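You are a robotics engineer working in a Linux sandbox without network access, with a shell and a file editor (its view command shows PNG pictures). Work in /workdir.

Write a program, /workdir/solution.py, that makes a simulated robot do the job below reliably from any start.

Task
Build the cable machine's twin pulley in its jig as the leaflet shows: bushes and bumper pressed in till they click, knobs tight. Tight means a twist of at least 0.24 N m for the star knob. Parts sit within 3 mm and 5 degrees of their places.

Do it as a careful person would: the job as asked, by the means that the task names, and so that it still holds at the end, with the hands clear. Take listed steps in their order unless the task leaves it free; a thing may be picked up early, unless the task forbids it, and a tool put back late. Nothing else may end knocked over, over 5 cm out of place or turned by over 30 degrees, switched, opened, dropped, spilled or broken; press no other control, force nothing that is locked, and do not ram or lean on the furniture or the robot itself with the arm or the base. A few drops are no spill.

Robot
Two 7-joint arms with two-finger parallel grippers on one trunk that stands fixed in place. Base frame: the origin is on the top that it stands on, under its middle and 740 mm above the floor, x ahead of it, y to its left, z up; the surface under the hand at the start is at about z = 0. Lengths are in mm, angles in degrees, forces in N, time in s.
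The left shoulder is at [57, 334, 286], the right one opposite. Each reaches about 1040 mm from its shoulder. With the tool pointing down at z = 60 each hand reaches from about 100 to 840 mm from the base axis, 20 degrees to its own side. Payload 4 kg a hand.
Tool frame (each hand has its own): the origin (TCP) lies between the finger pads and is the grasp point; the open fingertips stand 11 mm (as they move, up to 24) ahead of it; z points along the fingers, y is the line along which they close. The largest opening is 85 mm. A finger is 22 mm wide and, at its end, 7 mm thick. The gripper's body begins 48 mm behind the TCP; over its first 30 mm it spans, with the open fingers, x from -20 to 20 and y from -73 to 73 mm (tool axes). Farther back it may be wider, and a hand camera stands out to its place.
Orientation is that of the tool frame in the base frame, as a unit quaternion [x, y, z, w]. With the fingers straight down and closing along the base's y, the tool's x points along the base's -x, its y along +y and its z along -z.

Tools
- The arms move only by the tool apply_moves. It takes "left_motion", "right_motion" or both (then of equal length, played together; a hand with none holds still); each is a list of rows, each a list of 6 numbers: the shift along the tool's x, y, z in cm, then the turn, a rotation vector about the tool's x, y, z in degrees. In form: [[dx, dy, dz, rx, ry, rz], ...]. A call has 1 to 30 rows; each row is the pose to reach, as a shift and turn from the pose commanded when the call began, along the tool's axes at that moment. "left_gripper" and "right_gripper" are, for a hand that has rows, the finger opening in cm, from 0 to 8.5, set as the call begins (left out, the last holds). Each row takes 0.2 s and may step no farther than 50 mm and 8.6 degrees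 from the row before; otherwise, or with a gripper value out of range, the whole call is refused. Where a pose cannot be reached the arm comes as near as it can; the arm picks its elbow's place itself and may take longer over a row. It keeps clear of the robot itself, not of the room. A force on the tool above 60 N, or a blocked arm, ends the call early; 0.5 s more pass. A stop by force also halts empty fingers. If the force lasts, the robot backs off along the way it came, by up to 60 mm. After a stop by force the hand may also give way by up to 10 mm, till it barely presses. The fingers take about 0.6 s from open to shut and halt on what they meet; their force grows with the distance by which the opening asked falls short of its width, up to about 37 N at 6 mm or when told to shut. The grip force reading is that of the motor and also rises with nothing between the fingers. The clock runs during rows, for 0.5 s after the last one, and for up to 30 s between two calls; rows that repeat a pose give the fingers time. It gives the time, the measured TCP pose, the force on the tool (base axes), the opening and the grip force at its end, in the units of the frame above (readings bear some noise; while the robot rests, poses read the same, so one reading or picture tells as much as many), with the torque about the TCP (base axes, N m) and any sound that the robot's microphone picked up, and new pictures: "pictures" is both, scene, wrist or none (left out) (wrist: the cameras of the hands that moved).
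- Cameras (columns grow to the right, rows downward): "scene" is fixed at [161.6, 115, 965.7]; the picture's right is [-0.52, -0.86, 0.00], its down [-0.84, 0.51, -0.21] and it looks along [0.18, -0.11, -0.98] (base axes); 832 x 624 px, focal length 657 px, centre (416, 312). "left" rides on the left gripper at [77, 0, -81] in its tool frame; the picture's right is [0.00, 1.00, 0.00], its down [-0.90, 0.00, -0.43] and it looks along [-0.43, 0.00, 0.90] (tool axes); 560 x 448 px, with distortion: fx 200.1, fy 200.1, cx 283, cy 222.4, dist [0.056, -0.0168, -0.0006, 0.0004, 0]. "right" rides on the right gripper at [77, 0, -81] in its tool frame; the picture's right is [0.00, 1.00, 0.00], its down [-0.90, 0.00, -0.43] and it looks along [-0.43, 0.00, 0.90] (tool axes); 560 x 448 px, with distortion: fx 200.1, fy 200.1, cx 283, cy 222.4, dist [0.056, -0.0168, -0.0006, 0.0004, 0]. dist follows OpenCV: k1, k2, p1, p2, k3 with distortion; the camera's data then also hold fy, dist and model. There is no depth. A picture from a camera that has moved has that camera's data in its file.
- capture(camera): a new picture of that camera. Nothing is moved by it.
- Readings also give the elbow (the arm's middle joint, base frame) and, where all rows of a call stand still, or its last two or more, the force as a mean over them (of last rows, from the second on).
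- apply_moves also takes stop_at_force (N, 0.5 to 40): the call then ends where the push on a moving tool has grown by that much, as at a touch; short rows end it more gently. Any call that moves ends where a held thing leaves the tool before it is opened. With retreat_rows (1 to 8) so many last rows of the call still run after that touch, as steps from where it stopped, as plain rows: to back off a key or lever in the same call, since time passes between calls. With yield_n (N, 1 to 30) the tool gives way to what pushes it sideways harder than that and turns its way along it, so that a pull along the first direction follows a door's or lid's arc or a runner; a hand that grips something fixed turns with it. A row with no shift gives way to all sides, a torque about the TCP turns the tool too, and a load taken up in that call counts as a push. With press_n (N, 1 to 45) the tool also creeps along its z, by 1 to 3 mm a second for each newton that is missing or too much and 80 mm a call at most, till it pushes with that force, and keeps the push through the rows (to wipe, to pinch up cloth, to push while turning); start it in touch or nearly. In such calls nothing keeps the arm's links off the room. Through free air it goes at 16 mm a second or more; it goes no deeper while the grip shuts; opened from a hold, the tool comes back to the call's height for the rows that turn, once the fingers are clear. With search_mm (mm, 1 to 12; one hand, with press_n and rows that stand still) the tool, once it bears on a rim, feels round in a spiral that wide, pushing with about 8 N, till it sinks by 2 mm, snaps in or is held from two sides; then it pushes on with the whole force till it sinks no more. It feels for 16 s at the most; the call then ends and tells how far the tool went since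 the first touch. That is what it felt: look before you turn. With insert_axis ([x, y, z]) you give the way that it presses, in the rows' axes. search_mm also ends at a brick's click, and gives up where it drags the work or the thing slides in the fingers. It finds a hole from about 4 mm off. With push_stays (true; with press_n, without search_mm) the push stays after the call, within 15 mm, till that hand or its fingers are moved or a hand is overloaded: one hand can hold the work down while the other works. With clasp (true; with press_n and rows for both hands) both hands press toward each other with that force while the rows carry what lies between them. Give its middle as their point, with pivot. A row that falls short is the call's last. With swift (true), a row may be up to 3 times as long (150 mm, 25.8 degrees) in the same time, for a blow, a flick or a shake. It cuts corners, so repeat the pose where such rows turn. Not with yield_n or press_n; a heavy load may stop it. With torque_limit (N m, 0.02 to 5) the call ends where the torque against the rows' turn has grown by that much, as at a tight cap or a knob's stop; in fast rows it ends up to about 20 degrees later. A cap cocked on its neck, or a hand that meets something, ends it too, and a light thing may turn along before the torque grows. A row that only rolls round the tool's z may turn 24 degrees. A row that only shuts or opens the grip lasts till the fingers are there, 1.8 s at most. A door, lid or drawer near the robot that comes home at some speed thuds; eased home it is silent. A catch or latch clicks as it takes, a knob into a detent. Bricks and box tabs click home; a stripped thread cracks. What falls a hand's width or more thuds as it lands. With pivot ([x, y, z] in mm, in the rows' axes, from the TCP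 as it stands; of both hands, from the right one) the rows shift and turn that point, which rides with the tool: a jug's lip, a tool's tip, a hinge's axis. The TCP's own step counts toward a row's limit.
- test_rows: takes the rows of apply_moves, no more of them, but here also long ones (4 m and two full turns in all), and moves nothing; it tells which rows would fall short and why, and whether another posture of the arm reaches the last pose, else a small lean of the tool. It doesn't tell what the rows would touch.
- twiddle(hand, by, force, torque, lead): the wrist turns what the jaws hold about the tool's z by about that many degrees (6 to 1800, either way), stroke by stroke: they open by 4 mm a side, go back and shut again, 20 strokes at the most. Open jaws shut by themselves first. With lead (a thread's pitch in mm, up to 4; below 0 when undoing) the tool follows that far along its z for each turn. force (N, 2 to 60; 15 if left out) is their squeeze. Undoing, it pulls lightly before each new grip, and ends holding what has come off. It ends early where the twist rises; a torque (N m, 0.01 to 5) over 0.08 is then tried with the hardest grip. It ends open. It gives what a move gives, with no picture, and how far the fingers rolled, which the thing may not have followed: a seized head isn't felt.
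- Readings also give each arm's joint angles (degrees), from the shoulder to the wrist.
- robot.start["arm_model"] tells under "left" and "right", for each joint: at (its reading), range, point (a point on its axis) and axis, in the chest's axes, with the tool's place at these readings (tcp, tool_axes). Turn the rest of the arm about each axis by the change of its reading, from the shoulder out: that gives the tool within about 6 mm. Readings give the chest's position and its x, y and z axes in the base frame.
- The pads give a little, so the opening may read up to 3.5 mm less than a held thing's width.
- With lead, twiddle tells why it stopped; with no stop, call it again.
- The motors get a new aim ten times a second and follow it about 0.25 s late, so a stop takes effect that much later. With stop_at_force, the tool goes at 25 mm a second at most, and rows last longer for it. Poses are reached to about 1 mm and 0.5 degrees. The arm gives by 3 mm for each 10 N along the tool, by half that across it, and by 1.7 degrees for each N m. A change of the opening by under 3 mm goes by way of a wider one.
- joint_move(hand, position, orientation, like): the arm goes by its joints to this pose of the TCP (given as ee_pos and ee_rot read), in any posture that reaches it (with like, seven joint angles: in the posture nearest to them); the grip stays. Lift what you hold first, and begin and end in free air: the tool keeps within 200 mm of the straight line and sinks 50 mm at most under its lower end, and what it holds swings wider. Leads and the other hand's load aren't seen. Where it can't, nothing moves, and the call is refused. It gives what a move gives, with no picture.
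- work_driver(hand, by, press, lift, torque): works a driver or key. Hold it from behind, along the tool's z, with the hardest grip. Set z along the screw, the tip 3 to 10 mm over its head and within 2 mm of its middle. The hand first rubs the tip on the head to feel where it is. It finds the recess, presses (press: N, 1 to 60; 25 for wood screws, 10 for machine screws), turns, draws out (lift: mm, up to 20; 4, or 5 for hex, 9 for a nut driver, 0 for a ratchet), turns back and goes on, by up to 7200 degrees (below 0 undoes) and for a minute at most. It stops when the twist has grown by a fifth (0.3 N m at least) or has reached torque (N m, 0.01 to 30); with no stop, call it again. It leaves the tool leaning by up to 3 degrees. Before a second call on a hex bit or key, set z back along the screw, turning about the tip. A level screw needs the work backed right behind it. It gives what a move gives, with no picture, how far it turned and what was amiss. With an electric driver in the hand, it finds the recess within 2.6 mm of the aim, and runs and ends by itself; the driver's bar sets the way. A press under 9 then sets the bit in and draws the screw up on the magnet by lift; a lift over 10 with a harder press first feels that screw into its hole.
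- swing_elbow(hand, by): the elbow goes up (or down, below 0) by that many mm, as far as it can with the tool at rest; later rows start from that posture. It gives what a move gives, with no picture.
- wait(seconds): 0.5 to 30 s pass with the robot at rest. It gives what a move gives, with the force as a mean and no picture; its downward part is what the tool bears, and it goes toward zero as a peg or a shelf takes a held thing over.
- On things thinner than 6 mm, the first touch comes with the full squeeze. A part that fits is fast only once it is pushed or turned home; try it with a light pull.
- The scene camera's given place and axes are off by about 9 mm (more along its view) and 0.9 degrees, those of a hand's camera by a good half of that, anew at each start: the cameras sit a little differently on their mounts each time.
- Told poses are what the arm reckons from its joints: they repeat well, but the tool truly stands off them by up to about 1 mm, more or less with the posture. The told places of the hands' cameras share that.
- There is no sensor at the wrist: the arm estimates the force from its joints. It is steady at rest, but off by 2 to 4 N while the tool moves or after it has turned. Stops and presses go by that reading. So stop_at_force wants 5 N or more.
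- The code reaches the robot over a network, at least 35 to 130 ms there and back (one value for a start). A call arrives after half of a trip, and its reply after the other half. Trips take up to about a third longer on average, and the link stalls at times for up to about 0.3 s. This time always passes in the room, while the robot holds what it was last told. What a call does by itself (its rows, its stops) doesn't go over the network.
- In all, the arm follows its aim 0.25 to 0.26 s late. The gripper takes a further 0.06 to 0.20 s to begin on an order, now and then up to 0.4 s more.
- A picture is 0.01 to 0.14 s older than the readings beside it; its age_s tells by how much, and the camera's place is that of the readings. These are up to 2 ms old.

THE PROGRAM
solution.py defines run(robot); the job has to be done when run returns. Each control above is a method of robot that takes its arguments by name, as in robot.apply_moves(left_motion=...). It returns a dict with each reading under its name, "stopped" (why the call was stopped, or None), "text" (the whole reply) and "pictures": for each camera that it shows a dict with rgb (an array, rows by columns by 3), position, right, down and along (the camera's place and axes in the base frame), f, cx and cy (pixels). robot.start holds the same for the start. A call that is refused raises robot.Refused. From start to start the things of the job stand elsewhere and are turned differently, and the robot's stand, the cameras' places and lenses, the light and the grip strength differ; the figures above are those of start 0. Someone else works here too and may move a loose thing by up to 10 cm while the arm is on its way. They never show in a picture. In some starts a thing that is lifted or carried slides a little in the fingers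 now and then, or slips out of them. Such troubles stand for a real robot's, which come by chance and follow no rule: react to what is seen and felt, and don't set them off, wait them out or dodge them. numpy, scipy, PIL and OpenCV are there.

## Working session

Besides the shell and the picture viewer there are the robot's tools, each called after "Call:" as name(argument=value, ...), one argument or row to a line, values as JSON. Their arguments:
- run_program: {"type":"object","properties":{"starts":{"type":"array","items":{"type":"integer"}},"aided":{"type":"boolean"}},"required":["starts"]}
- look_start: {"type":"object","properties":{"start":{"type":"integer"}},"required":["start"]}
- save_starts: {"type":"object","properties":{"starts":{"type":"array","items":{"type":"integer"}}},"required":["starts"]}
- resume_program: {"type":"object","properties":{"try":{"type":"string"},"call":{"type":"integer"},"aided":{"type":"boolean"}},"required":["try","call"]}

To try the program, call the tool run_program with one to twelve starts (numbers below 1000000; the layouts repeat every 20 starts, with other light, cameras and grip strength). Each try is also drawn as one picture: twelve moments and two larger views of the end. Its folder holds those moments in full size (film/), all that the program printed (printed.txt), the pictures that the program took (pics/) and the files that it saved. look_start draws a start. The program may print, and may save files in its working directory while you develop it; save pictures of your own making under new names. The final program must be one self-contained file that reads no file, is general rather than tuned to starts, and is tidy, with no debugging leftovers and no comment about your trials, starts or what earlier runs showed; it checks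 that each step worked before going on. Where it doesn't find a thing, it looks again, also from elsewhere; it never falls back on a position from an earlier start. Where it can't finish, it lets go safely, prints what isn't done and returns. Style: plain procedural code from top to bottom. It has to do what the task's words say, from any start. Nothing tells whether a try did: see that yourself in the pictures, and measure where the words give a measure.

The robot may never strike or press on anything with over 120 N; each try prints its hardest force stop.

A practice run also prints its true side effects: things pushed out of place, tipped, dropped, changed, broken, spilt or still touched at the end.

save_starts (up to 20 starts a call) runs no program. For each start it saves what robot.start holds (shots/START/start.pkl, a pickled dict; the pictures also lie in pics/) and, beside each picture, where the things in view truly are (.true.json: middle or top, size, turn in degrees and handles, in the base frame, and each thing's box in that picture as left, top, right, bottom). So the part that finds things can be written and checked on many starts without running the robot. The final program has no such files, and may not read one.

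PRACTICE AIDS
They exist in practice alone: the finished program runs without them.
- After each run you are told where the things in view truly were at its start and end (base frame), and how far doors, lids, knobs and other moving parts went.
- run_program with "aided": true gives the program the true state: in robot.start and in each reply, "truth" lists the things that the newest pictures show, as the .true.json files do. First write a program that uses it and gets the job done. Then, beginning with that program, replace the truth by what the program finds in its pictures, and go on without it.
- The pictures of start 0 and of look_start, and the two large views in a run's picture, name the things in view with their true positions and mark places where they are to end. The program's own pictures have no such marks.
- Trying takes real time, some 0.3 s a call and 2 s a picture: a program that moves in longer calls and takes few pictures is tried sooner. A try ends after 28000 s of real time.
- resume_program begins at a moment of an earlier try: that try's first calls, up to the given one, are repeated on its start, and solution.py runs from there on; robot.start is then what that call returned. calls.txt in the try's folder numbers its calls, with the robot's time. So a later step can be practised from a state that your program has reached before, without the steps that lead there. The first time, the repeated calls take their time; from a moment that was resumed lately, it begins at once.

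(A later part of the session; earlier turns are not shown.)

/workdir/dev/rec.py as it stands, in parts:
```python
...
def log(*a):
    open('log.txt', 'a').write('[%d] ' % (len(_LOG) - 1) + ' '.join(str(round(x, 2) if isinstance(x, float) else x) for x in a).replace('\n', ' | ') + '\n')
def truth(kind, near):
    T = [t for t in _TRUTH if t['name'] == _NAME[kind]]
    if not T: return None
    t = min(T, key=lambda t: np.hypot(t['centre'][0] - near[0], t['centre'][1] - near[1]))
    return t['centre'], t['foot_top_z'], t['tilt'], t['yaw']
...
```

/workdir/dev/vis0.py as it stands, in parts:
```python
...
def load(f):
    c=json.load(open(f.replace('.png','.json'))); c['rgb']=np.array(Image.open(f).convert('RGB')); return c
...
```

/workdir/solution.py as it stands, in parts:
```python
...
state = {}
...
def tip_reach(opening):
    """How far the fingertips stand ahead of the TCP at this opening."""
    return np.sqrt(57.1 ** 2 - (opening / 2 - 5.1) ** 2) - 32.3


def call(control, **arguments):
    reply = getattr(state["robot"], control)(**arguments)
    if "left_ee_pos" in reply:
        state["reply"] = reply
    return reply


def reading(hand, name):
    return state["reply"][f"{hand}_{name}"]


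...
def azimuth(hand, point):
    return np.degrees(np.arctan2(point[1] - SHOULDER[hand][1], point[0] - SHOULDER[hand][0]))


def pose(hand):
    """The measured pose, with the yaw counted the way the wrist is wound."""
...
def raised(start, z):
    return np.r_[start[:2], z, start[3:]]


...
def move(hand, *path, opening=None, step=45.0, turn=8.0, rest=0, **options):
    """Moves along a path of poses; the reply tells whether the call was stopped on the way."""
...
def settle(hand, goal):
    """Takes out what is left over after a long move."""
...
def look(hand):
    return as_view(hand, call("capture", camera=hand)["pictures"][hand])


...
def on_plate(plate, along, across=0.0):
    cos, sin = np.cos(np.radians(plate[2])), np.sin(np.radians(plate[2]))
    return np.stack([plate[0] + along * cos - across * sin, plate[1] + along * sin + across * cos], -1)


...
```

```bash
cd /workdir && cat > dev/calls.py <<'EOF'
import pickle,sys,numpy as np,re
from scipy.spatial.transform import Rotation
L=pickle.load(open(sys.argv[1]+'/log.pkl','rb')); h=sys.argv[2]
for rng in sys.argv[3:]:
  a,b=map(int,rng.split('-'))
  for i in range(a,b+1):
    n,k,r,p=L[i]
    o={x.replace(h+'_',''):(len(y) if 'motion' in x else y) for x,y in k.items() if x not in('hand','position','orientation','like')}
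    if h+'_ee_pos' not in r:
        print(i,n,o,r.get('text','')[:int(170)].replace('\n',' ') if n=='test_rows' else ''); continue
    A=Rotation.from_quat(r[h+'_ee_rot']).as_matrix()
    print(i,n[:7],' '.join(f'{x[:4]}={y}' for x,y in o.items()),r[h+'_ee_pos'],'yaw %.0f p %.0f'%(np.degrees(np.arctan2(-A[0,1],A[1,1])),np.degrees(np.arctan2(A[2,0],-A[2,2]))),'F',r[h+'_ft_force'],'T',r[h+'_ft_torque'][2],'w',r[h+'_opening'],(r.get('stopped') or '')[-60:] if n!='apply_moves' else (r.get('stopped') or '')[28:75],*re.findall('heard: .*',r['text']), np.round(r[h+'_joint angles']).astype(int).tolist() if 'J' in sys.argv[0]+str(__import__('os').environ.get('J','')) else '')
EOF
python3 dev/calls.py runs/015_start17 right 414-421 434-441 450-456 478-485 497-505; python3 - <<'EOF'
import pickle
L=pickle.load(open('/workdir/runs/015_start17/log.pkl','rb'))
t=L[482][2]['text']; print(t[t.index('chest axes'):]); print({k:v for k,v in L[482][2].items() if not k.startswith(('left','right','truth','text'))})
EOF
```

```text
414 apply_m moti=5 stop=6 [375.3, 13.8, 88.6] yaw -90 p -0 F [-0.8, 1.9, -0.3] T 0.2 w 31.6  
415 apply_m moti=2 grip=4.8 [375.5, 13.7, 88.7] yaw -90 p 0 F [-0.5, 1.2, 0.8] T 0.21 w 48.0  
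416 apply_m moti=2 [376.0, 14.6, 92.6] yaw -90 p 0 F [-0.1, 1.1, 0.5] T 0.26 w 48.0  
417 apply_m moti=2 grip=0.0 [375.5, 15.5, 92.8] yaw -90 p -0 F [-2.8, 1.9, 0.9] T 0.27 w 31.6  
418 twiddle by=1080 forc=15 torq=0.35 lead=1.5 [376.0, 14.2, 89.8] yaw 20 p -0 F [0.5, 2.1, 1.9] T 0.38 w 47.1  
419 twiddle by=1080 forc=15 torq=0.35 lead=1.5 [375.4, 14.0, 88.0] yaw 19 p 0 F [-1.0, 2.9, 2.6] T 0.29 w 47.1  
420 twiddle by=1080 forc=15 torq=0.35 lead=1.5 [375.2, 13.9, 86.4] yaw 122 p 0 F [0.3, 0.1, 0.1] T 0.08 w 46.5 the twist at the wrist rose to the torque asked for 
421 apply_m moti=2 grip=4.8 [375.2, 13.9, 86.4] yaw 122 p 0 F [0.2, 0.5, 0.0] T 0.05 w 48.4  
434 apply_m moti=1 [376.4, 13.9, 82.5] yaw 140 p 0 F [-1.1, 0.0, 0.4] T 0.1 w 48.4  
435 apply_m moti=28 [375.7, 15.5, 83.9] yaw -2 p -0 F [-0.5, 2.2, 2.9] T 0.32 w 48.4  
436 apply_m moti=2 [375.9, 14.7, 83.7] yaw -3 p 0 F [0.2, 2.2, 3.4] T 0.29 w 48.4  
437 apply_m moti=2 [375.7, 14.8, 83.6] yaw -3 p 0 F [0.0, 1.9, 3.3] T 0.28 w 48.4  
438 apply_m moti=2 grip=0.0 [375.5, 14.3, 83.3] yaw -3 p -0 F [-0.2, -1.3, 3.4] T 0.27 w 31.9  
439 apply_m moti=30 [376.2, 15.4, 82.7] yaw -120 p 0 F [0.6, 0.7, -0.2] T 0.37 w 31.9  heard: pop 
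440 apply_m moti=7 [375.4, 14.3, 82.8] yaw -147 p 0 F [1.1, -1.1, 0.5] T 0.65 w 32.5  
441 apply_m moti=1 [376.1, 14.9, 83.0] yaw -154 p 0 F [0.2, -2.6, 1.0] T 0.42 w 32.5  
450 apply_m moti=1 [375.4, 14.7, 83.4] yaw 154 p 0 F [-0.6, -6.9, -0.9] T 0.9 w 31.6  
451 apply_m moti=1 [375.5, 14.6, 83.4] yaw 146 p -0 F [-2.4, -8.4, -0.7] T 0.5 w 32.5  
452 apply_m moti=1 [375.0, 15.1, 83.4] yaw 140 p -0 F [-2.9, -7.3, -0.4] T 0.44 w 32.5  heard: snap 
453 apply_m moti=2 grip=4.8 [377.1, 19.6, 84.6] yaw 140 p -0 F [-0.4, 0.3, -0.6] T -0.02 w 48.4  heard: pop 
454 apply_m moti=2 grip=4.8 [377.3, 19.6, 84.4] yaw 140 p -0 F [0.0, 0.6, -0.1] T 0.0 w 48.4  
455 apply_m moti=1 [377.6, 18.6, 113.5] yaw 140 p -0 F [-0.2, 0.3, -0.9] T 0.0 w 48.4  
456 apply_m moti=1 [377.2, 19.8, 149.6] yaw 140 p 0 F [-0.4, 0.9, -1.2] T -0.07 w 48.4  
478 apply_m moti=5 stop=6 [375.8, 107.4, 88.9] yaw -90 p -0 F [-0.2, -0.2, 1.4] T -0.01 w 31.6  
479 apply_m moti=2 grip=4.8 [376.2, 107.4, 87.9] yaw -90 p -0 F [1.8, -0.2, 0.7] T -0.02 w 48.4  
480 apply_m moti=2 [376.4, 107.1, 92.5] yaw -90 p 0 F [1.1, 0.4, 0.0] T -0.04 w 48.4  
481 apply_m moti=2 grip=0.0 [376.1, 107.2, 92.5] yaw -90 p 0 F [0.8, 0.6, 0.2] T -0.05 w 31.6  
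482 twiddle by=1080 forc=15 torq=0.35 lead=1.5 [376.3, 107.2, 92.5] yaw -101 p 0 F [2.0, -1.2, -0.6] T 0.02 w 31.6 it has come off its thread and is still held 
483 apply_m moti=2 grip=4.8 [376.3, 107.2, 92.4] yaw -101 p 0 F [1.9, -1.4, -0.5] T -0.01 w 48.4  
484 apply_m moti=4 [375.7, 107.8, 83.8] yaw -131 p -0 F [2.2, -1.5, -0.1] T 0.14 w 48.4  
485 apply_m moti=2 [375.4, 105.8, 82.7] yaw -147 p 0 F [1.2, -2.3, -0.4] T -0.07 w 48.4  
497 apply_m moti=28 [376.2, 106.5, 83.1] yaw 4 p 0 F [3.3, 2.2, 2.6] T 0.33 w 48.4  
498 apply_m moti=2 [374.9, 107.0, 82.8] yaw 4 p 0 F [3.3, 1.9, 2.7] T 0.32 w 48.4  
499 apply_m moti=2 [376.9, 107.2, 84.0] yaw 4 p 0 F [2.9, 2.1, 2.7] T 0.29 w 48.4  
500 apply_m moti=2 [375.1, 106.9, 82.8] yaw 4 p 0 F [3.6, 1.2, 3.1] T 0.26 w 48.4  
501 apply_m moti=2 grip=0.0 [375.2, 106.5, 83.3] yaw 4 p 0 F [2.6, -1.0, 3.1] T 0.21 w 31.9  
502 apply_m moti=30 [376.4, 107.2, 82.7] yaw -114 p 0 F [1.1, -1.4, 0.7] T 0.07 w 31.9  heard: snap 
503 apply_m moti=7 [375.9, 107.0, 82.6] yaw -141 p 0 F [3.4, -2.3, 0.6] T -0.07 w 31.9  
504 apply_m moti=1 [375.9, 106.9, 82.6] yaw -147 p 0 F [4.5, -0.5, -1.4] T -0.03 w 31.9  heard: pop 
505 apply_m moti=1 [375.9, 106.9, 82.6] yaw -153 p 0 F [4.9, -1.8, -1.7] T 0.03 w 31.9  
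chest axes: [[1.0, 0.0, 0.0], [0.0, 1.0, 0.0], [0.0, 0.0, 1.0]]
fingers rolled: 11.0
strokes: 1
stopped: it has come off its thread and is still held
{'stopped': 'it has come off its thread and is still held', 'time_s': 812.9, 'chest position': [-0.0, -0.0, 285.7], 'chest axes': [[1.0, 0.0, 0.0], [0.0, 1.0, 0.0], [0.0, 0.0, 1.0]], 'fingers rolled': 11.0, 'strokes': 1}
```

```bash
cd /workdir && sed -n '/==== short/,/==== knob -46/p' runs/015_start17/log.txt | grep -E "====|press|after|HEARD|search" | cut -c1-150; J=J python3 dev/calls.py runs/015_start18 right 176-199 | cut -c1-260
```

```text
[38] ==== short spacer -46.0 67.9
[62] after True ([376.0, 14.0, 15.0], [10.0, 20.0], 0, 63.0)
[62] ==== short spacer 46.0 108.8
[88] after True ([376.0, 105.0, 15.0], [10.0, 20.0], 0, 119.0)
[88] ==== wheel -46.0 148.6
[111] after True ([376.0, 14.0, 30.0], [20.0, 40.0], 0, 118.0)
[111] ==== wheel 46.0 185.6
[230] after True ([376.0, 105.0, 30.0], [20.0, 40.0], 0, 137.0)
[230] ==== bush -46.0 302.7
[258]    HEARD heard: snap
[258]   press 0.1 True  [-3.7, 5.7, 34.1]
[261] after True ([376.0, 13.0, 35.0], [21.0, 49.0], 0, -124.0)
[261] ==== bush 46.0 338.1
[291]    HEARD heard: snap
[291]   press -0.1 True  [-3.7, -9.4, 27.1]
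[294] after True ([376.0, 106.0, 35.0], [21.0, 49.0], 0, 55.0)
[294] ==== long spacer 0.0 385.0
[318] after True ([376.0, 60.0, 30.0], [10.0, 49.0], 0, -156.0)
[318] ==== guard -91.0 413.7
[342] after True ([376.0, -31.0, 30.0], [10.0, 49.0], 0, 22.0)
[342] ==== guard 91.0 441.6
[366] after True ([375.0, 150.0, 30.0], [10.0, 49.0], 0, -40.0)
[366] ==== cover 0.0 475.7
[388]   search 49.0 : it sank and bears again, or is held from [  0.    0.  -30.    0.6   0. ] 51.5
[392] after True ([376.0, 61.0, 52.0], [49.0, 54.0], 0, -89.0)
[392] ==== knob -46.0 511.8
176 apply_m moti=5 [331.1, -35.8, 364.0] yaw -90 p 0 F [0.5, 0.8, -0.6] T 0.25 w 12.8  [5, 21, -61, 81, 18, 88, 25]
177 joint_m  [340.4, -620.1, 365.0] yaw -120 p 0 F [1.0, 3.2, 0.2] T 0.01 w 12.8  [-85, 20, -56, 80, 16, 88, 90]
178 joint_m  [340.5, -619.9, 364.9] yaw -120 p 0 F [1.0, 1.4, -0.3] T 0.06 w 12.8  [-84, 20, -56, 80, 16, 88, 90]
179 test_rows {'left_motion': 6} left hand would fall short: row 3, 4, 5, 6 (row 3: joint 4, 6 at its end (1 is at the shoulder); short by 10.0 mm and 0.0 degrees; no clear posture reaches the last pose 
180 test_rows {'left_motion': 7} left hand would fall short: row 4, 5, 6, 7 (row 4: joint 4, 6 at its end (1 is at the shoulder); short by 10.0 mm and 0.0 degrees; no clear posture reaches the last pose 
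181 test_rows {'left_motion': 9} left hand would fall short: row 6, 7, 8, 9 (row 6: joint 4, 6 at its end (1 is at the shoulder); short by 10.0 mm and 0.0 degrees; no clear posture reaches the last pose 
182 test_rows {'left_motion': 8} left hand would fall short: row 6, 7, 8 (row 6: the arm would meet the other arm; short by 75.0 mm and 0.0 degrees; no clear posture reaches the last pose from here; it d
183 test_rows {'left_motion': 10} left hand would fall short: row 8, 9, 10 (row 8: the arm would meet the other arm; short by 76.0 mm and 0.0 degrees; no clear posture reaches the last pose from here; it 
184 test_rows {'left_motion': 6} left hand would fall short: row 3, 4, 5, 6 (row 3: joint 4, 6 at its end (1 is at the shoulder); short by 10.0 mm and 1.0 degrees; no clear posture reaches the last pose 
185 test_rows {'left_motion': 7} left hand would fall short: row 4, 5, 6, 7 (row 4: joint 4, 6 at its end (1 is at the shoulder); short by 10.0 mm and 0.0 degrees; no clear posture reaches the last pose 
186 test_rows {'left_motion': 9} left hand would fall short: row 6, 7, 8, 9 (row 6: joint 4, 6 at its end (1 is at the shoulder); short by 10.0 mm and 0.0 degrees; no clear posture reaches the last pose 
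187 test_rows {'left_motion': 8} left hand would fall short: row 6, 7, 8 (row 6: the arm would meet the other arm; short by 56.0 mm and 0.0 degrees; no clear posture reaches the last pose from here; it d
188 test_rows {'left_motion': 10} left hand would fall short: row 8, 9, 10 (row 8: the arm would meet the other arm; short by 56.0 mm and 0.0 degrees; no clear posture reaches the last pose from here; it 
189 test_rows {'left_motion': 6} left hand would fall short: row 3, 5, 6 (row 3: joint 4, 6 at its end (1 is at the shoulder); short by 10.0 mm and 1.0 degrees; no clear posture reaches the last pose fro
190 test_rows {'left_motion': 7} left hand would fall short: row 4, 6, 7 (row 4: joint 4, 6 at its end (1 is at the shoulder); short by 10.0 mm and 0.0 degrees; no clear posture reaches the last pose fro
191 test_rows {'left_motion': 9} left hand would fall short: row 6, 8, 9 (row 6: joint 4, 6 at its end (1 is at the shoulder); short by 10.0 mm and 0.0 degrees; no clear posture reaches the last pose fro
192 test_rows {'left_motion': 8} left hand would fall short: row 6, 7, 8 (row 6: the arm would meet the other arm; short by 11.0 mm and 0.0 degrees; no clear posture reaches the last pose from here; it d
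193 test_rows {'left_motion': 10} left hand would fall short: row 8, 9, 10 (row 8: the arm would meet the other arm; short by 11.0 mm and 0.0 degrees; no clear posture reaches the last pose from here; it 
194 apply_m left=1 [340.6, -619.9, 364.9] yaw -120 p 0 F [0.8, 0.9, -0.9] T 0.0 w 12.8  [-84, 20, -56, 80, 16, 88, 90]
195 joint_m  [340.6, -619.8, 364.9] yaw -120 p 0 F [-0.7, 2.0, 0.3] T 0.06 w 12.8  [-84, 20, -56, 80, 16, 88, 90]
196 joint_m  [330.0, -59.6, 329.8] yaw -90 p -0 F [1.5, 0.9, 1.1] T 0.1 w 12.8  [0, 20, -62, 90, 17, 82, 27]
197 test_rows {'motion': 8} every row is in reach
198 apply_m moti=30 grip=4.0 [175.4, -298.9, 184.8] yaw 77 p 55 F [0.7, -0.1, 3.1] T 0.12 w 39.6  [-78, -52, -106, 126, -6, 73, -119]
199 apply_m moti=5 grip=4.0 [175.5, -297.2, 99.1] yaw 76 p 55 F [-0.5, 0.6, 3.2] T 0.46 w 39.6  [-84, -63, -117, 128, -18, 63, -118]
```

```bash
cd /workdir && python3 - <<'EOF'
import pickle,glob,re
for f in sorted(glob.glob('runs/*/log.pkl')):
    L=pickle.load(open(f,'rb'))
    ev=[(i,n,re.findall('heard: (.*)',r.get('text',''))) for i,(n,k,r,p) in enumerate(L) if 'pop' in ''.join(re.findall('heard: (.*)',r.get('text',''))) or 'come off' in (r.get('stopped') or '')]
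    if ev: print(f,ev[:8])
L=pickle.load(open('runs/015_start17/log.pkl','rb'))
for i in (391,392,457,473):
    print(i,[(t['name'],t['centre'],t['tilt'],t['yaw']) for t in L[i][2]['truth'] if abs(t['centre'][0]-376)<8 and abs(t['centre'][1]-60)<110])
print([ (i,L[i][2]['time_s']) for i in range(436,456)])
EOF
tail -3 runs/015_start17/printed.txt; ls runs/015_start17/film
```

```text
Stopped: the knob doesn't get tight. Not done: knob, bumper.
00_0s.png
01_23s.png
02_83s.png
03_106s.png
04_155s.png
05_192s.png
06_279s.png
07_345s.png
08_477s.png
09_674s.png
10_899s.png
11_975s.pngTraceback (most recent call last):
  File "<stdin>", line 4, in <module>
AttributeError: 'numpy.ndarray' object has no attribute 'get'
```

View /workdir/runs/015_start17/film.png

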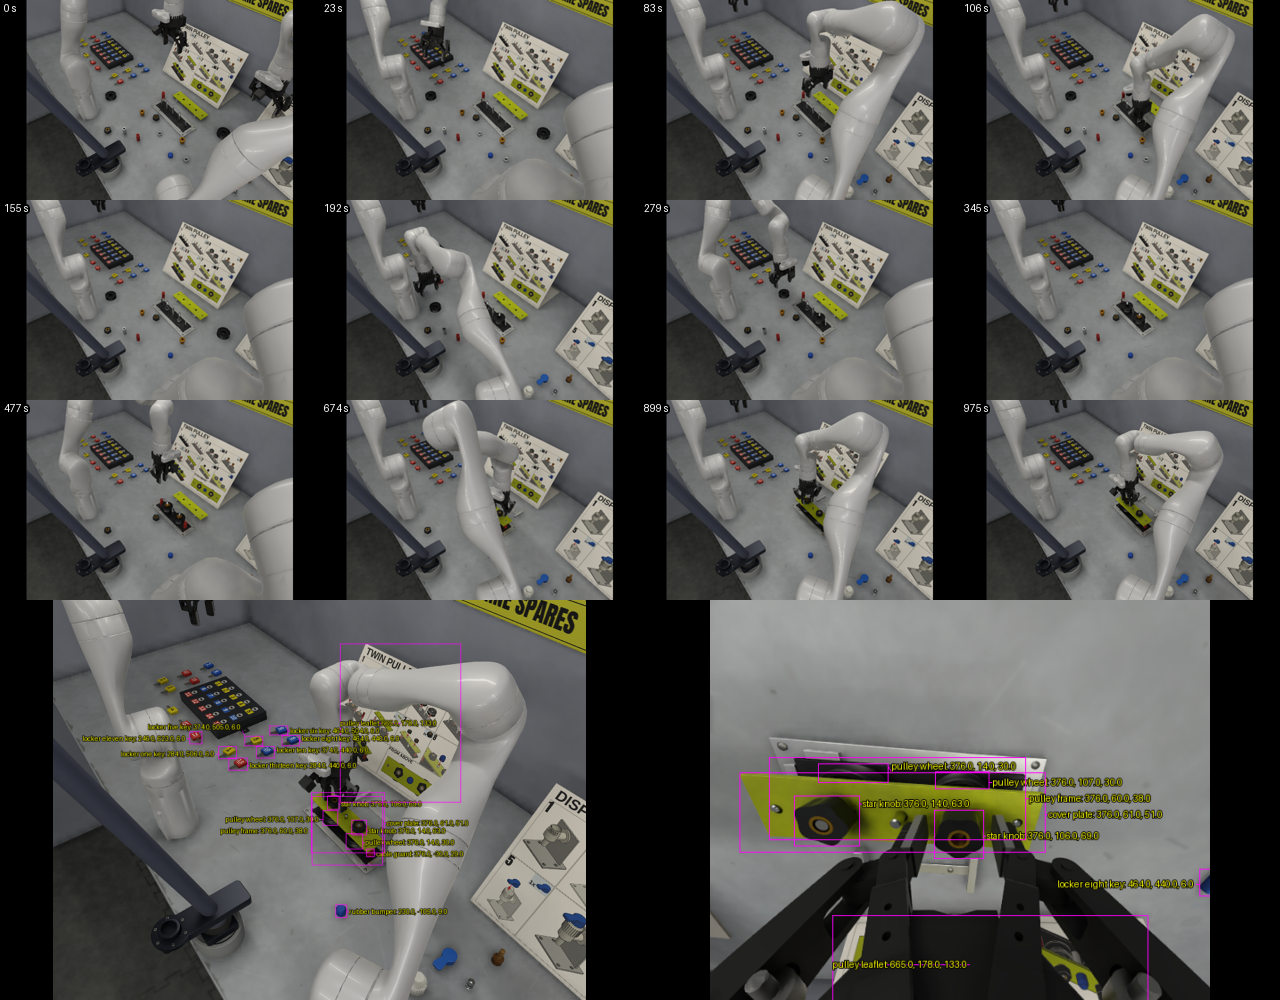

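```bash
cd /workdir && python3 - <<'EOF'
import pickle,glob,re
for f in sorted(glob.glob('runs/01*/log.pkl')):
    L=pickle.load(open(f,'rb'))
    try: ev=[(i,n,re.findall('heard: (.*)',r.get('text',''))) for i,(n,k,r,p) in enumerate(L) if 'pop' in ''.join(re.findall('heard: (.*)',r.get('text',''))) or 'come off' in (r.get('stopped') or '')]
    except Exception: continue
    if ev: print(f,ev[:5])
L=pickle.load(open('runs/015_start17/log.pkl','rb'))
for i in (366,392,457,473):
    print(i,[(t['name'],t['centre'],t['foot_top_z'],t['tilt'],t['yaw']) for t in L[i][2]['truth'] if abs(t['centre'][0]-376)<8 and abs(t['centre'][1]-60)<110])
L=pickle.load(open('runs/010_start5/log.pkl','rb'))
for i,(n,k,r,p) in enumerate(L):
    if n=='twiddle': print(i,r['stopped'],r.get('fingers rolled'),r.get('strokes'),re.findall('heard: (.*)',r['text']),r['left_ee_pos'],r['right_ee_pos'])
EOF
```

```text
runs/010_start5/log.pkl [(464, 'twiddle', [])]
runs/015_start17/log.pkl [(439, 'apply_moves', ['pop']), (453, 'apply_moves', ['pop']), (482, 'twiddle', []), (504, 'apply_moves', ['pop']), (513, 'apply_moves', ['pop'])]
runs/015_start7/log.pkl [(429, 'apply_moves', ['pop'])]
366 [('short spacer', [376.0, 13.0, 15.0], [10.0, 20.0], 0, 63.0), ('pulley wheel', [376.0, 106.0, 30.0], [20.0, 40.0], 0, 137.0), ('cable guard', [375.0, 150.0, 30.0], [10.0, 49.0], 0, -40.0), ('short spacer', [376.0, 105.0, 15.0], [10.0, 20.0], 0, 119.0), ('pulley wheel', [376.0, 14.0, 30.0], [20.0, 40.0], 0, 118.0), ('cable guard', [376.0, -31.0, 30.0], [10.0, 49.0], 0, 22.0), ('long spacer', [375.0, 60.0, 30.0], [10.0, 49.0], 0, -156.0), ('brass bush', [376.0, 106.0, 35.0], [21.0, 49.0], 0, 55.0), ('brass bush', [376.0, 14.0, 35.0], [21.0, 49.0], 0, -124.0), ('pulley frame', [376.0, 60.0, 38.0], [5.0, 71.0], 0, -90.0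)]
392 [('short spacer', [376.0, 14.0, 15.0], [10.0, 20.0], 0, 63.0), ('pulley wheel', [376.0, 107.0, 30.0], [20.0, 40.0], 0, 138.0), ('cable guard', [375.0, 151.0, 30.0], [10.0, 49.0], 0, -39.0), ('short spacer', [376.0, 106.0, 15.0], [10.0, 20.0], 0, 120.0), ('pulley wheel', [376.0, 14.0, 30.0], [20.0, 40.0], 0, 118.0), ('cable guard', [376.0, -30.0, 30.0], [10.0, 49.0], 0, 23.0), ('long spacer', [376.0, 61.0, 30.0], [10.0, 49.0], 0, -155.0), ('cover plate', [376.0, 61.0, 52.0], [49.0, 54.0], 0, -89.0), ('brass bush', [376.0, 107.0, 35.0], [21.0, 49.0], 0, 55.0), ('brass bush', [376.0, 14.0, 35.0], [21.0, 49.0], 0, -124.0), ('pulley frame', [376.0, 60.0, 38.0], [5.0, 71.0], 0, -90.0)]
457 [('short spacer', [376.0, 14.0, 15.0], [10.0, 20.0], 0, 63.0), ('pulley wheel', [377.0, 107.0, 30.0], [20.0, 40.0], 0, 137.0), ('cable guard', [376.0, 151.0, 30.0], [10.0, 49.0], 0, -40.0), ('short spacer', [377.0, 106.0, 15.0], [10.0, 20.0], 0, 119.0), ('pulley wheel', [376.0, 14.0, 30.0], [20.0, 40.0], 0, 117.0), ('cable guard', [376.0, -30.0, 29.0], [10.0, 49.0], 0, 22.0), ('long spacer', [376.0, 61.0, 29.0], [10.0, 49.0], 0, -156.0), ('cover plate', [376.0, 61.0, 51.0], [49.0, 54.0], 0, -90.0), ('brass bush', [377.0, 107.0, 35.0], [21.0, 49.0], 0, 55.0), ('star knob', [376.0, 14.0, 63.0], [54.0, 72.0], 0, 86.0), ('brass bush', [376.0, 14.0, 35.0], [21.0, 49.0], 0, -124.0), ('pulley frame', [376.0, 60.0, 38.0], [5.0, 71.0], 0, -90.0)]
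473 [('short spacer', [376.0, 14.0, 15.0], [10.0, 20.0], 0, 63.0), ('pulley wheel', [377.0, 107.0, 30.0], [20.0, 40.0], 0, 137.0), ('cable guard', [376.0, 151.0, 30.0], [10.0, 49.0], 0, -40.0), ('short spacer', [377.0, 106.0, 15.0], [10.0, 20.0], 0, 119.0), ('pulley wheel', [376.0, 14.0, 30.0], [20.0, 40.0], 0, 117.0), ('cable guard', [376.0, -30.0, 29.0], [10.0, 49.0], 0, 22.0), ('long spacer', [376.0, 61.0, 29.0], [10.0, 49.0], 0, -156.0), ('cover plate', [376.0, 61.0, 51.0], [49.0, 54.0], 0, -90.0), ('brass bush', [377.0, 107.0, 35.0], [21.0, 49.0], 0, 55.0), ('star knob', [376.0, 14.0, 63.0], [54.0, 72.0], 0, 86.0), ('brass bush', [376.0, 14.0, 35.0], [21.0, 49.0], 0, -124.0), ('star knob', [376.0, 107.0, 100.0], [90.0, 109.0], 1, 24.0), ('pulley frame', [376.0, 60.0, 38.0], [5.0, 71.0], 0, -90.0)]
462 None 990.0 6 [] [339.7, 620.4, 364.8] [326.3, -86.1, 88.5]
463 None 720.0 5 [] [339.7, 620.4, 364.8] [325.6, -85.9, 86.1]
464 it has come off its thread and is still held 475.0 5 [] [339.7, 620.4, 364.8] [326.2, -85.9, 84.5]
492 None 900.0 6 [] [323.8, -86.6, 98.8] [340.1, -620.1, 365.1]
493 None 710.0 5 [] [324.7, -85.9, 98.1] [340.1, -620.1, 365.1]
494 None 720.0 5 [] [323.9, -86.3, 98.0] [340.1, -620.1, 365.1]
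495 None 720.0 5 [] [321.5, -86.7, 95.9] [340.1, -620.1, 365.1]
496 None 720.0 5 [] [321.5, -86.0, 95.2] [340.1, -620.1, 365.1]
497 None 720.0 5 [] [323.3, -83.7, 95.5] [340.1, -620.1, 365.1]
498 None 720.0 5 [] [324.9, -82.6, 95.1] [340.1, -620.1, 365.1]
499 None 720.0 5 [] [327.9, -81.4, 96.9] [340.1, -620.1, 365.1]
```

```bash
cd /workdir && grep HEARD runs/015_start7/log.txt | tr '\n' ' '; echo; grep HEARD runs/010_start5/log.txt | tr '\n' ' '; echo; python3 dev/calls.py runs/015_start7 right 421-438 | cut -c1-150;  python3 dev/calls.py runs/015_start7 left 421-438 | cut -c1-150 | head -3; grep -il "pop" runs/*/calls.txt runs/*/printed.txt; sed -n '483,484p' runs/015_start17/calls.txt | cut -c1-300
```

```text
[231]    HEARD heard: snap [260]    HEARD heard: snap [429]    HEARD heard: pop [430]    HEARD heard: snap [531]    HEARD heard: snap 
[149]    HEARD heard: snap [257]    HEARD heard: snap 
421 apply_m moti=2 [375.7, -185.3, 83.0] yaw -25 p 0 F [-0.8, -0.8, 3.6] T -0.1 w 48.3  
422 apply_m moti=2 [376.4, -185.0, 83.0] yaw -25 p 0 F [-0.3, -1.9, 3.1] T -0.12 w 48.3  
423 apply_m moti=2 grip=0.0 [375.9, -185.5, 83.0] yaw -25 p 0 F [-1.2, -5.6, 4.0] T -0.25 w 32.3  
424 apply_m moti=30 [377.1, -185.3, 83.0] yaw -142 p 0 F [0.1, -0.7, 0.9] T 0.15 w 32.0  
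425 apply_m moti=7 [376.3, -185.7, 82.9] yaw -170 p 0 F [0.6, -3.0, 0.4] T 0.17 w 32.3  
426 apply_m moti=1 [375.7, -185.7, 83.2] yaw -176 p -0 F [2.7, -3.5, -0.3] T 0.15 w 32.3  
427 apply_m moti=1 [375.8, -185.6, 83.2] yaw 178 p 0 F [1.3, -3.4, -1.7] T 0.01 w 32.0  
428 apply_m moti=1 [376.2, -185.6, 83.2] yaw 172 p -0 F [2.3, -5.5, -0.1] T 0.23 w 31.4  
429 apply_m moti=1 [376.2, -185.5, 83.1] yaw 166 p 0 F [1.4, -4.8, -1.6] T 0.43 w 31.4  heard: pop 
430 apply_m moti=1 [375.3, -185.4, 82.9] yaw 160 p -0 F [0.7, -4.8, 1.4] T 0.24 w 32.0  heard: snap 
431 apply_m moti=1 [375.2, -185.1, 82.8] yaw 154 p -0 F [-0.7, -5.5, 0.0] T 0.25 w 32.3  
432 apply_m moti=1 [375.3, -185.2, 82.9] yaw 148 p -0 F [-1.7, -4.8, 1.2] T 0.17 w 32.3  
433 apply_m moti=1 [375.7, -185.2, 83.0] yaw 142 p -0 F [-2.5, -6.0, 0.1] T 0.17 w 32.3  
434 apply_m moti=1 [375.8, -185.5, 83.5] yaw 136 p -0 F [-2.9, -6.2, 0.4] T 0.07 w 31.7  
435 apply_m moti=1 [376.2, -185.8, 83.6] yaw 130 p 0 F [-2.1, -8.5, 1.3] T 0.31 w 31.4  
436 apply_m moti=1 [375.7, -184.7, 83.3] yaw 124 p 0 F [-2.5, -8.4, 2.2] T 0.25 w 32.0  
437 apply_m moti=1 [375.8, -184.5, 83.2] yaw 118 p -0 F [-3.8, -5.2, 0.8] T 0.24 w 32.3  
438 apply_m moti=2 grip=4.8 [379.0, -182.3, 83.0] yaw 118 p -0 F [-0.4, -0.3, 0.5] T -0.04 w 48.3  
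421 apply_m righ=2 [339.9, 619.7, 365.0] yaw 120 p -0 F [-2.5, 0.4, 1.9] T -0.19 w 85.1  
422 apply_m righ=2 [339.9, 619.7, 365.0] yaw 120 p -0 F [-2.3, 0.2, 1.8] T -0.21 w 85.1  
423 apply_m righ=2 righ=0.0 [339.9, 619.7, 365.0] yaw 120 p -0 F [-2.7, 0.6, 1.6] T -0.26 w 85.1  
483 814.1 s apply_moves
484 815.6 s apply_moves
```

```bash
cd /workdir && ls -d runs/01[1-3]*; for d in runs/01[1-3]*; do echo "## $d"; (cat $d/log.txt 2>/dev/null || cat $d/printed.txt) | cut -c1-170 | head -60; done; tail -n +1 dev/e3.py | head -40
```

```text
runs/011_start1
runs/012_start1
runs/013_start1
## runs/011_start1
[1] the twist at the wrist rose to the torque asked for 483.0 [ 325.9  -35.6   84.5 -194.7    0.5] [55.0, 30.4, 9.5, 114.2, -7.2, 36.0, -55.7]
[4] grip 32.5 [-0.3 -0.2  0. ]
[5] 0 -1.9 0.23 32.5 None
[6] 1 -3.6 0.25 32.5 None
[7] 2 -5.7 0.29 32.5 None
[8] 3 -7.6 0.04 32.5 None
[9] 4 -9.8 0.08 32.5 None
[10] 5 -11.8 0.0 32.5 None
[11] 6 -13.7 0.03 32.5 None
[12] 7 -15.6 0.12 32.5 None
[13] 8 -17.9 0.07 31.9 None
[14] 9 -19.9 0.0 31.6 None
[15] 10 -22.1 0.04 31.6 None
[16] 11 -24.0 0.03 31.3 None
[17] 12 -25.7 0.21 31.3 None
[18] 13 -27.5 0.1 31.3 None
[19] 14 -29.8 0.25 31.3 None
[20] 15 -31.4 0.12 31.3 None
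[21] 16 -33.5 0.07 31.3 None
[22] 17 -35.4 0.39 31.3 None
[23] 18 -37.4 0.19 31.3 None
[24] 19 -39.6 0.22 31.3 None
[25] 20 -41.5 0.06 31.6 None
[26] 21 -43.7 0.02 31.6 None
[27] 22 -45.8 0.09 31.9 None
[28] 23 -47.5 0.18 31.9 None
[29] 24 -49.3 0.12 32.5 None
[30] 25 -51.5 0.0 32.5 None
[31] 26 -53.6 0.11 32.5 None
[32] 27 -56.0 -0.02 32.5 None
[33] 28 -57.6 0.06 32.5 None
[34] 29 -59.7 0.01 32.5 None
[35] 30 -61.9 -0.06 32.5 None
[36] 31 -63.8 -0.02 32.5 None
[37] 32 -65.7 -0.12 32.5 None
[38] 33 -67.8 -0.03 31.9 None
[39] 34 -69.9 0.0 31.9 None
[40] 35 -72.1 -0.2 31.6 None
[41] 36 -73.9 0.17 31.3 None
[42] 37 -75.4 0.07 31.3 None
[43] 38 -77.5 0.38 31.3 None
[44] 39 -79.3 0.45 31.3 None
[45] 40 -81.3 0.28 31.6 None
[46] 41 -83.5 0.28 31.6 None
[47] 42 -85.5 0.11 31.9 None
[48] 43 -87.7 0.18 31.9 None
[49] 44 -89.6 0.23 32.5 None
[50] open [-0.22, -0.45, 0.04]
## runs/012_start1
[1] before 154.0
[3] the twist at the wrist rose to the torque asked for 475.0 [ 325.7  -35.1   84.6 -250.1    0.6] [66.2, 31.9, 25.2, 114.1, -20.2, 38.6, -98.4] 27.0
[8] free 0.06
[14] grip 31.6 0.06 27.0
[20] -3 0.24 0.13 31.6 23.0
[26] -7 0.38 0.16 31.6 19.0
[32] -11 0.23 0.08 31.6 16.0
[38] -15 0.09 -0.07 31.9 14.0
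[44] -19 0.19 0.07 32.5 14.0
[50] -24 0.21 0.13 32.5 14.0
[56] -28 0.12 -0.06 32.5 13.0
[62] -32 0.18 0.12 32.5 13.0
[68] -36 -0.01 -0.11 32.5 13.0
[74] -40 0.11 -0.06 31.9 13.0
[80] -44 0.0 -0.15 31.3 13.0
[86] -48 0.33 0.09 31.3 13.0
[92] -51 0.48 0.26 31.3 10.0
[98] -55 0.25 0.12 31.3 6.0
[104] -59 0.44 0.11 31.3 3.0
[110] -64 0.29 0.13 31.9 3.0
[116] -68 0.36 0.09 32.5 2.0
[122] -72 0.23 -0.02 32.5 2.0
[128] -76 0.04 0.01 32.5 2.0
[134] -80 0.08 -0.15 32.5 2.0
[140] -84 0.02 -0.18 32.5 2.0
[146] -88 -0.06 -0.12 31.9 2.0
[152] -92 -0.09 -0.19 31.3 2.0
[158] -95 0.33 0.22 31.3 2.0
[164] -99 0.36 0.21 31.6 1.0
[170] -104 0.2 0.12 31.9 1.0
[176] -108 0.22 0.13 32.5 1.0
[182] -112 0.23 0.16 32.5 1.0
[188] -116 0.06 -0.04 32.5 1.0
[194] -120 0.03 -0.07 32.5 1.0
[200] -124 0.02 -0.04 31.9 1.0
[206] -128 -0.11 -0.17 31.6 1.0
[212] -132 0.23 0.03 30.7 0.0
[218] -135 0.37 0.23 31.6 0.0
[224] -139 0.29 0.19 31.9 0.0
[230] -143 0.36 0.2 32.5 -1.0
[236] -148 0.27 0.17 32.5 -1.0
[242] -152 0.16 0.07 32.5 -1.0
[248] -156 0.19 0.04 32.5 -1.0
[254] -160 -0.03 -0.06 31.9 -1.0
[260] -164 -0.09 -0.18 31.6 -1.0
[266] -168 0.1 0.16 31.3 -1.0
[272] -171 0.3 0.17 31.3 -1.0
[278] -175 0.38 0.2 31.9 -1.0
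[284] -179 0.3 0.18 32.5 -2.0
[290] open -0.1 -2.0
## runs/013_start1
[2] the twist at the wrist rose to the torque asked for 483.0 22.0
[17] free 0.07/47.7 -0.13/47.7 -0.04/47.7 0.08/47.7 0.04/47.7 -0.23/47.7 0.00/47.7 -0.10/47.7 -0.17/47.7 -0.19/47.7 -0.11/47.7 0.02/47.7 -0.06/47.7 -0.08/47.7
[22] slow continuous 10.0
[27] fast continuous 8.0
[45] grip 0.27/31.3 0.25/31.9 0.26/32.5 0.18/32.5 0.12/32.5 0.18/31.9 0.07/30.7 0.26/31.6 0.12/32.5 0.15/32.5 0.14/32.5 0.06/31.9 0.14/31.3 0.33/31.6 5.0
[49] twiddle hard None 360.0 2.0
[67] offset 6 0.05/31.6 0.29/31.3 0.39/31.9 0.25/32.5 0.26/32.5 0.07/32.5 -0.01/31.6 0.43/31.3 0.29/31.9 0.14/32.5 0.06/32.5 0.29/31.6 -0.41/31.3 -0.24/30.7 1.0
[86] offset 10 0.09/31.3 0.21/31.3 0.18/31.6 0.21/31.9 -0.07/31.3 0.12/30.4 0.20/30.7 -0.13/31.3 -0.11/31.6 -0.01/32.5 -0.04/32.5 0.07/32.5 -0.08/31.9 0.11/30.7 0.0
[92] loosened 3.0
[96] 0.09/31.6 -0.01/31.3 0.40/31.3 3.0
[100] 0.27/31.6 0.32/31.9 0.17/32.5 2.0
[104] 0.14/32.5 0.14/32.5 0.04/32.5 2.0
[108] 0.10/31.9 -0.03/31.3 0.29/31.3 2.0
[112] 0.33/31.6 0.21/31.9 0.29/32.5 1.0
[116] 0.17/32.5 0.25/32.5 0.14/32.5 1.0
[120] 0.08/31.9 -0.05/31.6 0.19/31.3 1.0
[124] 0.29/31.6 0.24/31.9 0.29/32.5 0.0
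[128] 0.12/32.5 0.07/32.5 0.05/32.5 0.0
[132] 0.06/31.9 -0.06/31.6 0.27/31.3 0.0
[136] 0.32/31.6 0.24/31.9 0.28/32.5 0.0
[140] 0.14/32.5 0.11/32.5 0.12/32.5 0.0
[144] 0.01/31.9 -0.08/31.6 0.07/31.3 0.0
[148] 0.37/31.3 0.37/31.9 0.22/32.5 -1.0
def test(h,p,yaw,z0=140):
    p0,R0=meas(h); rows=[]
    y0=np.degrees(np.arctan2(-R0[1,0],-R0[0,0]))
    for q,y in(([p[0],p[1],z0],(yaw+y0)/2),([p[0],p[1],z0],yaw),([p[0],p[1],28],yaw)):
        rows.append([float(v) for v in np.r_[R0.T@(np.array(q)-p0)/10,0,0,y0-y]])
    r=S['robot'].test_rows(**{h+'_motion':rows}); print(h,p,yaw,r['text'][:330]); return r
def run(robot):
    init(robot)
    go('right',[300,-600,300],down(-60)); print(S['r']['right_joint angles'],S['r']['right_elbow'])
    h='left'
    go(h,[376,10,150],down(-90))
    for p in ([103,-172],[144,-280],[208,-324],[99,-23],[61,-100],[11,-110]):
        for yaw in (-90,-180,-270): r=test(h,p,yaw)
    print(r.keys())
    job(h,'cable guard',[202,-302],15,26,-180,376,-81.3,56,10); free(h,15)
    job(h,'cover plate',[491,7],52,5,-90,376,9.7,71-12,49-12); print('cover'); free(h,52); truth('cover plate')
    for p,y in (([303,158],55.5),):
        pick(h,'star knob',p,31,6,-60)
        go(h,[376,y,140],down(-90)); z=71+6+tip(31)
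        go(h,[376,y,z+4],down(-90),hold=2); go(h,[376,y,z+3],down(-90),hold=2,pictures='wrist',tag='hover')
        go(h,[376,y,z-15],down(-90),stop_at_force=5,step=2,tag='down'); press(h,5,pictures='wrist')
        for k in range(4):
            r=note('twiddle',h,robot.twiddle(hand=h,by=720,force=15,torque=0.35,lead=1.5)); print(r['text'].split('\n')[-3:], r[h+'_joint angles'],r[h+'_ee_rot'])
            robot.capture(camera=h); truth('star knob')
            if r['stopped']: break
        go(h,z=140)
    dump()
```

```bash
cd /workdir && python3 - <<'EOF'
import pickle,glob,re,numpy as np
for f in sorted(glob.glob('runs/01[045]*/log.pkl')):
    L=pickle.load(open(f,'rb')); o={}
    for n,k,r,p in L:
        for h in('left','right'):
            if k.get(h+'_gripper')==0 and r[h+'_opening']>10: o.setdefault(h,[]).append((r[h+'_opening'],r[h+'_finger_force']))
    print(f[5:17],{h:(round(np.median([b for a,b in v]),1),round(np.std([b for a,b in v]),1)) for h,v in o.items()},end=' | ')
print()
L=pickle.load(open('runs/015_start17/log.pkl','rb'))
print([(L[i][2]['right_opening'],L[i][2]['right_finger_force'],L[i][2]['right_ft_torque'][2]) for i in range(438,453)])
print([L[i][2]['right_ft_torque'][2] for i in range(422,435)])
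L=pickle.load(open('runs/015_start7/log.pkl','rb'))
print([(L[i][2]['right_opening'],L[i][2]['right_finger_force'],L[i][2]['right_ft_torque'][2]) for i in range(423,438)])
print([L[i][2]['right_ft_torque'][2] for i in range(406,420)])
EOF
```

```text
010_start1/l {'right': (np.float64(19.6), np.float64(0.3)), 'left': (np.float64(19.7), np.float64(0.3))} | 010_start3/l {'left': (np.float64(36.8), np.float64(0.2)), 'right': (np.float64(36.9), np.float64(0.3))} | 010_start4/l {'right': (np.float64(24.7), np.float64(0.3)), 'left': (np.float64(24.8), np.float64(0.2))} | 010_start5/l {'right': (np.float64(35.9), np.float64(0.3)), 'left': (np.float64(35.8), np.float64(0.3))} | 014_start0/l {'right': (np.float64(36.8), np.float64(0.2)), 'left': (np.float64(36.7), np.float64(0.1))} | 014_start10/ {'right': (np.float64(35.8), np.float64(0.2)), 'left': (np.float64(35.6), np.float64(0.4))} | 014_start11/ {'left': (np.float64(43.7), np.float64(0.1)), 'right': (np.float64(43.8), np.float64(0.4))} | 014_start12/ {'left': (np.float64(36.5), np.float64(0.2)), 'right': (np.float64(36.8), np.float64(0.2))} | 014_start13/ {'right': (np.float64(36.7), np.float64(0.2)), 'left': (np.float64(36.8), np.float64(0.2))} | 014_start14/ {'left': (np.float64(37.8), np.float64(0.3)), 'right': (np.float64(37.8), np.float64(0.2))} | 014_start15/ {'right': (np.float64(29.9), np.float64(0.2)), 'left': (np.float64(29.8), np.float64(0.3))} | 014_start16/ {'right': (np.float64(32.7), np.float64(0.3)), 'left': (np.float64(32.6), np.float64(0.1))} | 014_start2/l {'left': (np.float64(33.8), np.float64(0.2)), 'right': (np.float64(33.8), np.float64(0.4))} | 014_start6/l {'right': (np.float64(31.6), np.float64(0.3)), 'left': (np.float64(31.4), np.float64(0.2))} | 014_start7/l {'right': (np.float64(21.9), np.float64(0.3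)), 'left': (np.float64(22.4), np.float64(0.0))} | 014_start8/l {'left': (np.float64(39.8), np.float64(0.4)), 'right': (np.float64(39.6), np.float64(0.3))} | 015_start1/l {'left': (np.float64(19.7), np.float64(0.3)), 'right': (np.float64(19.8), np.float64(0.3))} | 015_start13/ {'right': (np.float64(36.7), np.float64(0.3)), 'left': (np.float64(36.8), np.float64(0.2))} | 015_start17/ {'right': (np.float64(43.8), np.float64(0.4)), 'left': (np.float64(43.7), np.float64(0.2))} | 015_start18/ {'left': (np.float64(25.1), np.float64(0.3)), 'right': (np.float64(25.0), np.float64(0.1))} | 015_start19/ {'left': (np.float64(38.1), np.float64(0.3)), 'right': (np.float64(37.9), np.float64(0.1))} | 015_start2/l {'right': (np.float64(33.6), np.float64(0.4)), 'left': (np.float64(33.5), np.float64(0.2))} | 015_start3/l {'right': (np.float64(36.8), np.float64(0.1)), 'left': (np.float64(36.6), np.float64(0.3))} | 015_start4/l {'right': (np.float64(24.8), np.float64(0.3)), 'left': (np.float64(24.9), np.float64(0.1))} | 015_start5/l {'right': (np.float64(35.8), np.float64(0.3)), 'left': (np.float64(35.5), np.float64(0.2))} | 015_start7/l {'right': (np.float64(21.7), np.float64(0.3)), 'left': (np.float64(21.9), np.float64(0.2))} | 015_start8/l {'right': (np.float64(39.8), np.float64(0.1)), 'left': (np.float64(39.8), np.float64(0.3))} | 015_start9/l {'right': (np.float64(31.7), np.float64(0.2))} | 
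[(31.9, 42.5, 0.27), (31.9, 43.4, 0.37), (32.5, 43.7, 0.65), (32.5, 43.6, 0.42), (31.6, 42.8, 0.04), (30.7, 41.0, 0.51), (31.9, 43.0, 0.77), (32.5, 43.6, 0.57), (32.5, 43.3, 0.43), (32.5, 43.7, 0.31), (31.9, 42.8, 0.11), (31.3, 40.6, 0.39), (31.6, 42.0, 0.9), (32.5, 43.6, 0.5), (32.5, 43.8, 0.44)]
[-0.01, 0.1, 0.11, 0.04, 0.04, -0.03, -0.03, 0.04, 0.07, 0.03, 0.18, 0.14, 0.1]
[(32.3, 21.7, -0.25), (32.0, 21.8, 0.15), (32.3, 22.4, 0.17), (32.3, 21.4, 0.15), (32.0, 22.0, 0.01), (31.4, 21.6, 0.23), (31.4, 21.9, 0.43), (32.0, 21.7, 0.24), (32.3, 22.1, 0.25), (32.3, 21.6, 0.17), (32.3, 21.3, 0.17), (31.7, 21.4, 0.07), (31.4, 21.4, 0.31), (32.0, 21.3, 0.25), (32.3, 22.1, 0.24)]
[-0.01, 0.02, -0.04, -0.07, 0.11, 0.02, 0.1, 0.11, 0.03, -0.03, 0.01, 0.05, 0.05, -0.1]
```

```bash
cd /workdir
cat > dev/exp_k.py <<'EOF'

import re as _re
def _run(robot):
    state.update(_pk.load(open('/workdir/runs/015_start17/state.pkl', 'rb'))); state.update(robot=robot, reply=robot.start, held=None)
    hand = 'right'; post = on_plate(state['frame_for'][hand], -46)
    def yaw():
        look(hand); t = truth('knob', post); return t[3], t[0], t[1]
    def roll(*degs, **k):
        return call('apply_moves', right_motion=[[0, 0, 0, 0, 0, float(d)] for d in degs], **k)
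    def heard(r): return ''.join(_re.findall('heard: (.*)', r['text']))
    z = 54 + 6 + tip_reach(32); first = np.r_[post, z, azimuth(hand, post) - 160 + 110, 0]
    log('start', yaw())
    move(hand, pose(hand), opening=48, rest=1); move(hand, first); settle(hand, first)
    log('free', [roll(4)['right_ft_torque'][2] for _ in range(30)])
    popped = False
    for F in (12, 16, 20, 24, 28, 34, 44):
        move(hand, first); settle(hand, first)
        roll(0, 0, right_gripper=(32 - 6 * F / 44) / 10 if F < 44 else 0)
        f0 = reading(hand, 'finger_force'); out = []
        for k in range(30):
            r = roll(4); out.append('%d%s' % (100 * r['right_ft_torque'][2], heard(r)))
            if heard(r): popped = heard(r).endswith('pop'); out[-1] += '(%.1f %.1f)' % tuple(r['right_ft_force'][:2])
        f1 = reading(hand, 'finger_force')
        r = roll(0, 0, right_gripper=4.8)
        if heard(r): popped = heard(r).endswith('pop')
        log('F', F, f0, f1, ' '.join(out), heard(r), yaw())
        if popped: break
    log('popped', popped)
    move(hand, first - [0, 0, 0, 120, 0]); settle(hand, first - [0, 0, 0, 120, 0])
    roll(0, 0, right_gripper=0)
    r = call('apply_moves', right_motion=[[0, 0, -0.1 * k, 0, 0, 0] for k in range(1, 5)]); log('pull', r['right_ft_force'], heard(r), yaw())
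    r = call('apply_moves', right_motion=[[0, 0, 0.1 * k, 0, 0, 0] for k in range(1, 5)]); log('back', r['right_ft_force'], heard(r))
    for k in range(12):
        r = roll(-4, -8); log('undo', r['right_ft_torque'][2], heard(r), yaw())
    roll(0, 0, right_gripper=4.8)
    log(call('twiddle', hand=hand, by=-200, force=15, lead=-1.5)['stopped'], heard(state['reply']), yaw())
    move(hand, pose(hand), opening=48, rest=1); move(hand, raised(pose(hand), 130)); move(hand, np.r_[post, 130, -90, 0], opening=0)
    r = move(hand, np.r_[on_plate(state['frame_for'][hand], -18), 100, -90, 0], rest=1)
    r = move(hand, raised(pose(hand), 62), step=3, stop_at_force=38); log('press cover', heard(r), pose(hand))
    move(hand, raised(pose(hand), 150)); look(hand)
    log([(t['name'], t['centre']) for t in _TRUTH if abs(t['centre'][0] - 376) < 8])
EOF
cat src/*.py dev/rec.py dev/exp_k.py > solution.py && python3 -m py_compile solution.py; sed -n '419,422p' runs/015_start17/calls.txt
```

```text
419 673.9 s twiddle
420 727.8 s twiddle
421 729.4 s apply_moves
422 732.6 s apply_moves
```

Call:
resume_program(
  try="runs/015_start17",
  call=420,
  aided=true,
)

```text
start 17: the program ran to its end; ended at 1077 s after 337 calls; force stops 0; side effects: none; picture: runs/016_start17/film.png
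truly, at the start (base frame, mm): short spacer middle [260.0, 12.0, 5.0], turned 64.0 degrees; pulley wheel middle [196.0, 364.0, 10.0], turned 129.0 degrees; cable guard middle [418.0, 193.0, 20.0], turned -41.0 degrees; short spacer middle [270.0, -159.0, 5.0], turned 120.0 degrees; pulley wheel middle [492.0, -162.0, 10.0], turned -168.0 degrees; cable guard middle [166.0, 45.0, 20.0], turned 22.0 degrees; long spacer middle [135.0, 111.0, 20.0], turned -159.0 degrees; cover plate middle [486.0, 60.0, 15.0], turned -90.0 degrees; brass bush middle [262.0, 158.0, 14.0], turned 52.0 degrees; star knob middle [301.0, 96.0, 9.0], turned 87.0 degrees; brass bush middle [313.0, -84.0, 14.0], turned -145.0 degrees; star knob middle [77.0, 168.0, 9.0], turned 28.0 degrees; rubber bumper middle [230.0, -105.0, 9.0], turned 74.0 degrees; tap leaflet middle [565.0, -460.0, 133.0], turned -90.0 degrees; worn valve middle [406.0, -370.0, 24.0], turned -90.0 degrees; tap lever middle [323.0, -310.0, 9.0], turned -90.0 degrees
truly, at the end (base frame, mm): short spacer middle [376.0, 14.0, 15.0], turned 63.0 degrees; pulley wheel middle [376.0, 106.0, 30.0], turned 137.0 degrees; cable guard middle [375.0, 152.0, 30.0], turned -40.0 degrees; short spacer middle [376.0, 106.0, 15.0], turned 119.0 degrees; pulley wheel middle [376.0, 14.0, 30.0], turned 118.0 degrees; cover plate middle [376.0, 61.0, 52.0], turned -90.0 degrees; brass bush middle [376.0, 106.0, 35.0], turned 55.0 degrees; star knob middle [376.0, 14.0, 64.0], turned 29.0 degrees; brass bush middle [376.0, 14.0, 35.0], turned -124.0 degrees; star knob middle [77.0, 168.0, 9.0], turned 28.0 degrees; rubber bumper middle [230.0, -105.0, 9.0], turned 74.0 degrees; pulley frame middle [376.0, 60.0, 38.0], turned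 -90.0 degrees; pulley leaflet middle [665.0, 178.0, 133.0], turned -85.0 degrees; locker eleven key middle [246.0, 623.0, 6.0], turned -6.0 degrees; tap lever middle [323.0, -310.0, 9.0], turned -90.0 degrees; locker one key middle [284.0, 506.0, 6.0], turned -79.0 degrees
```

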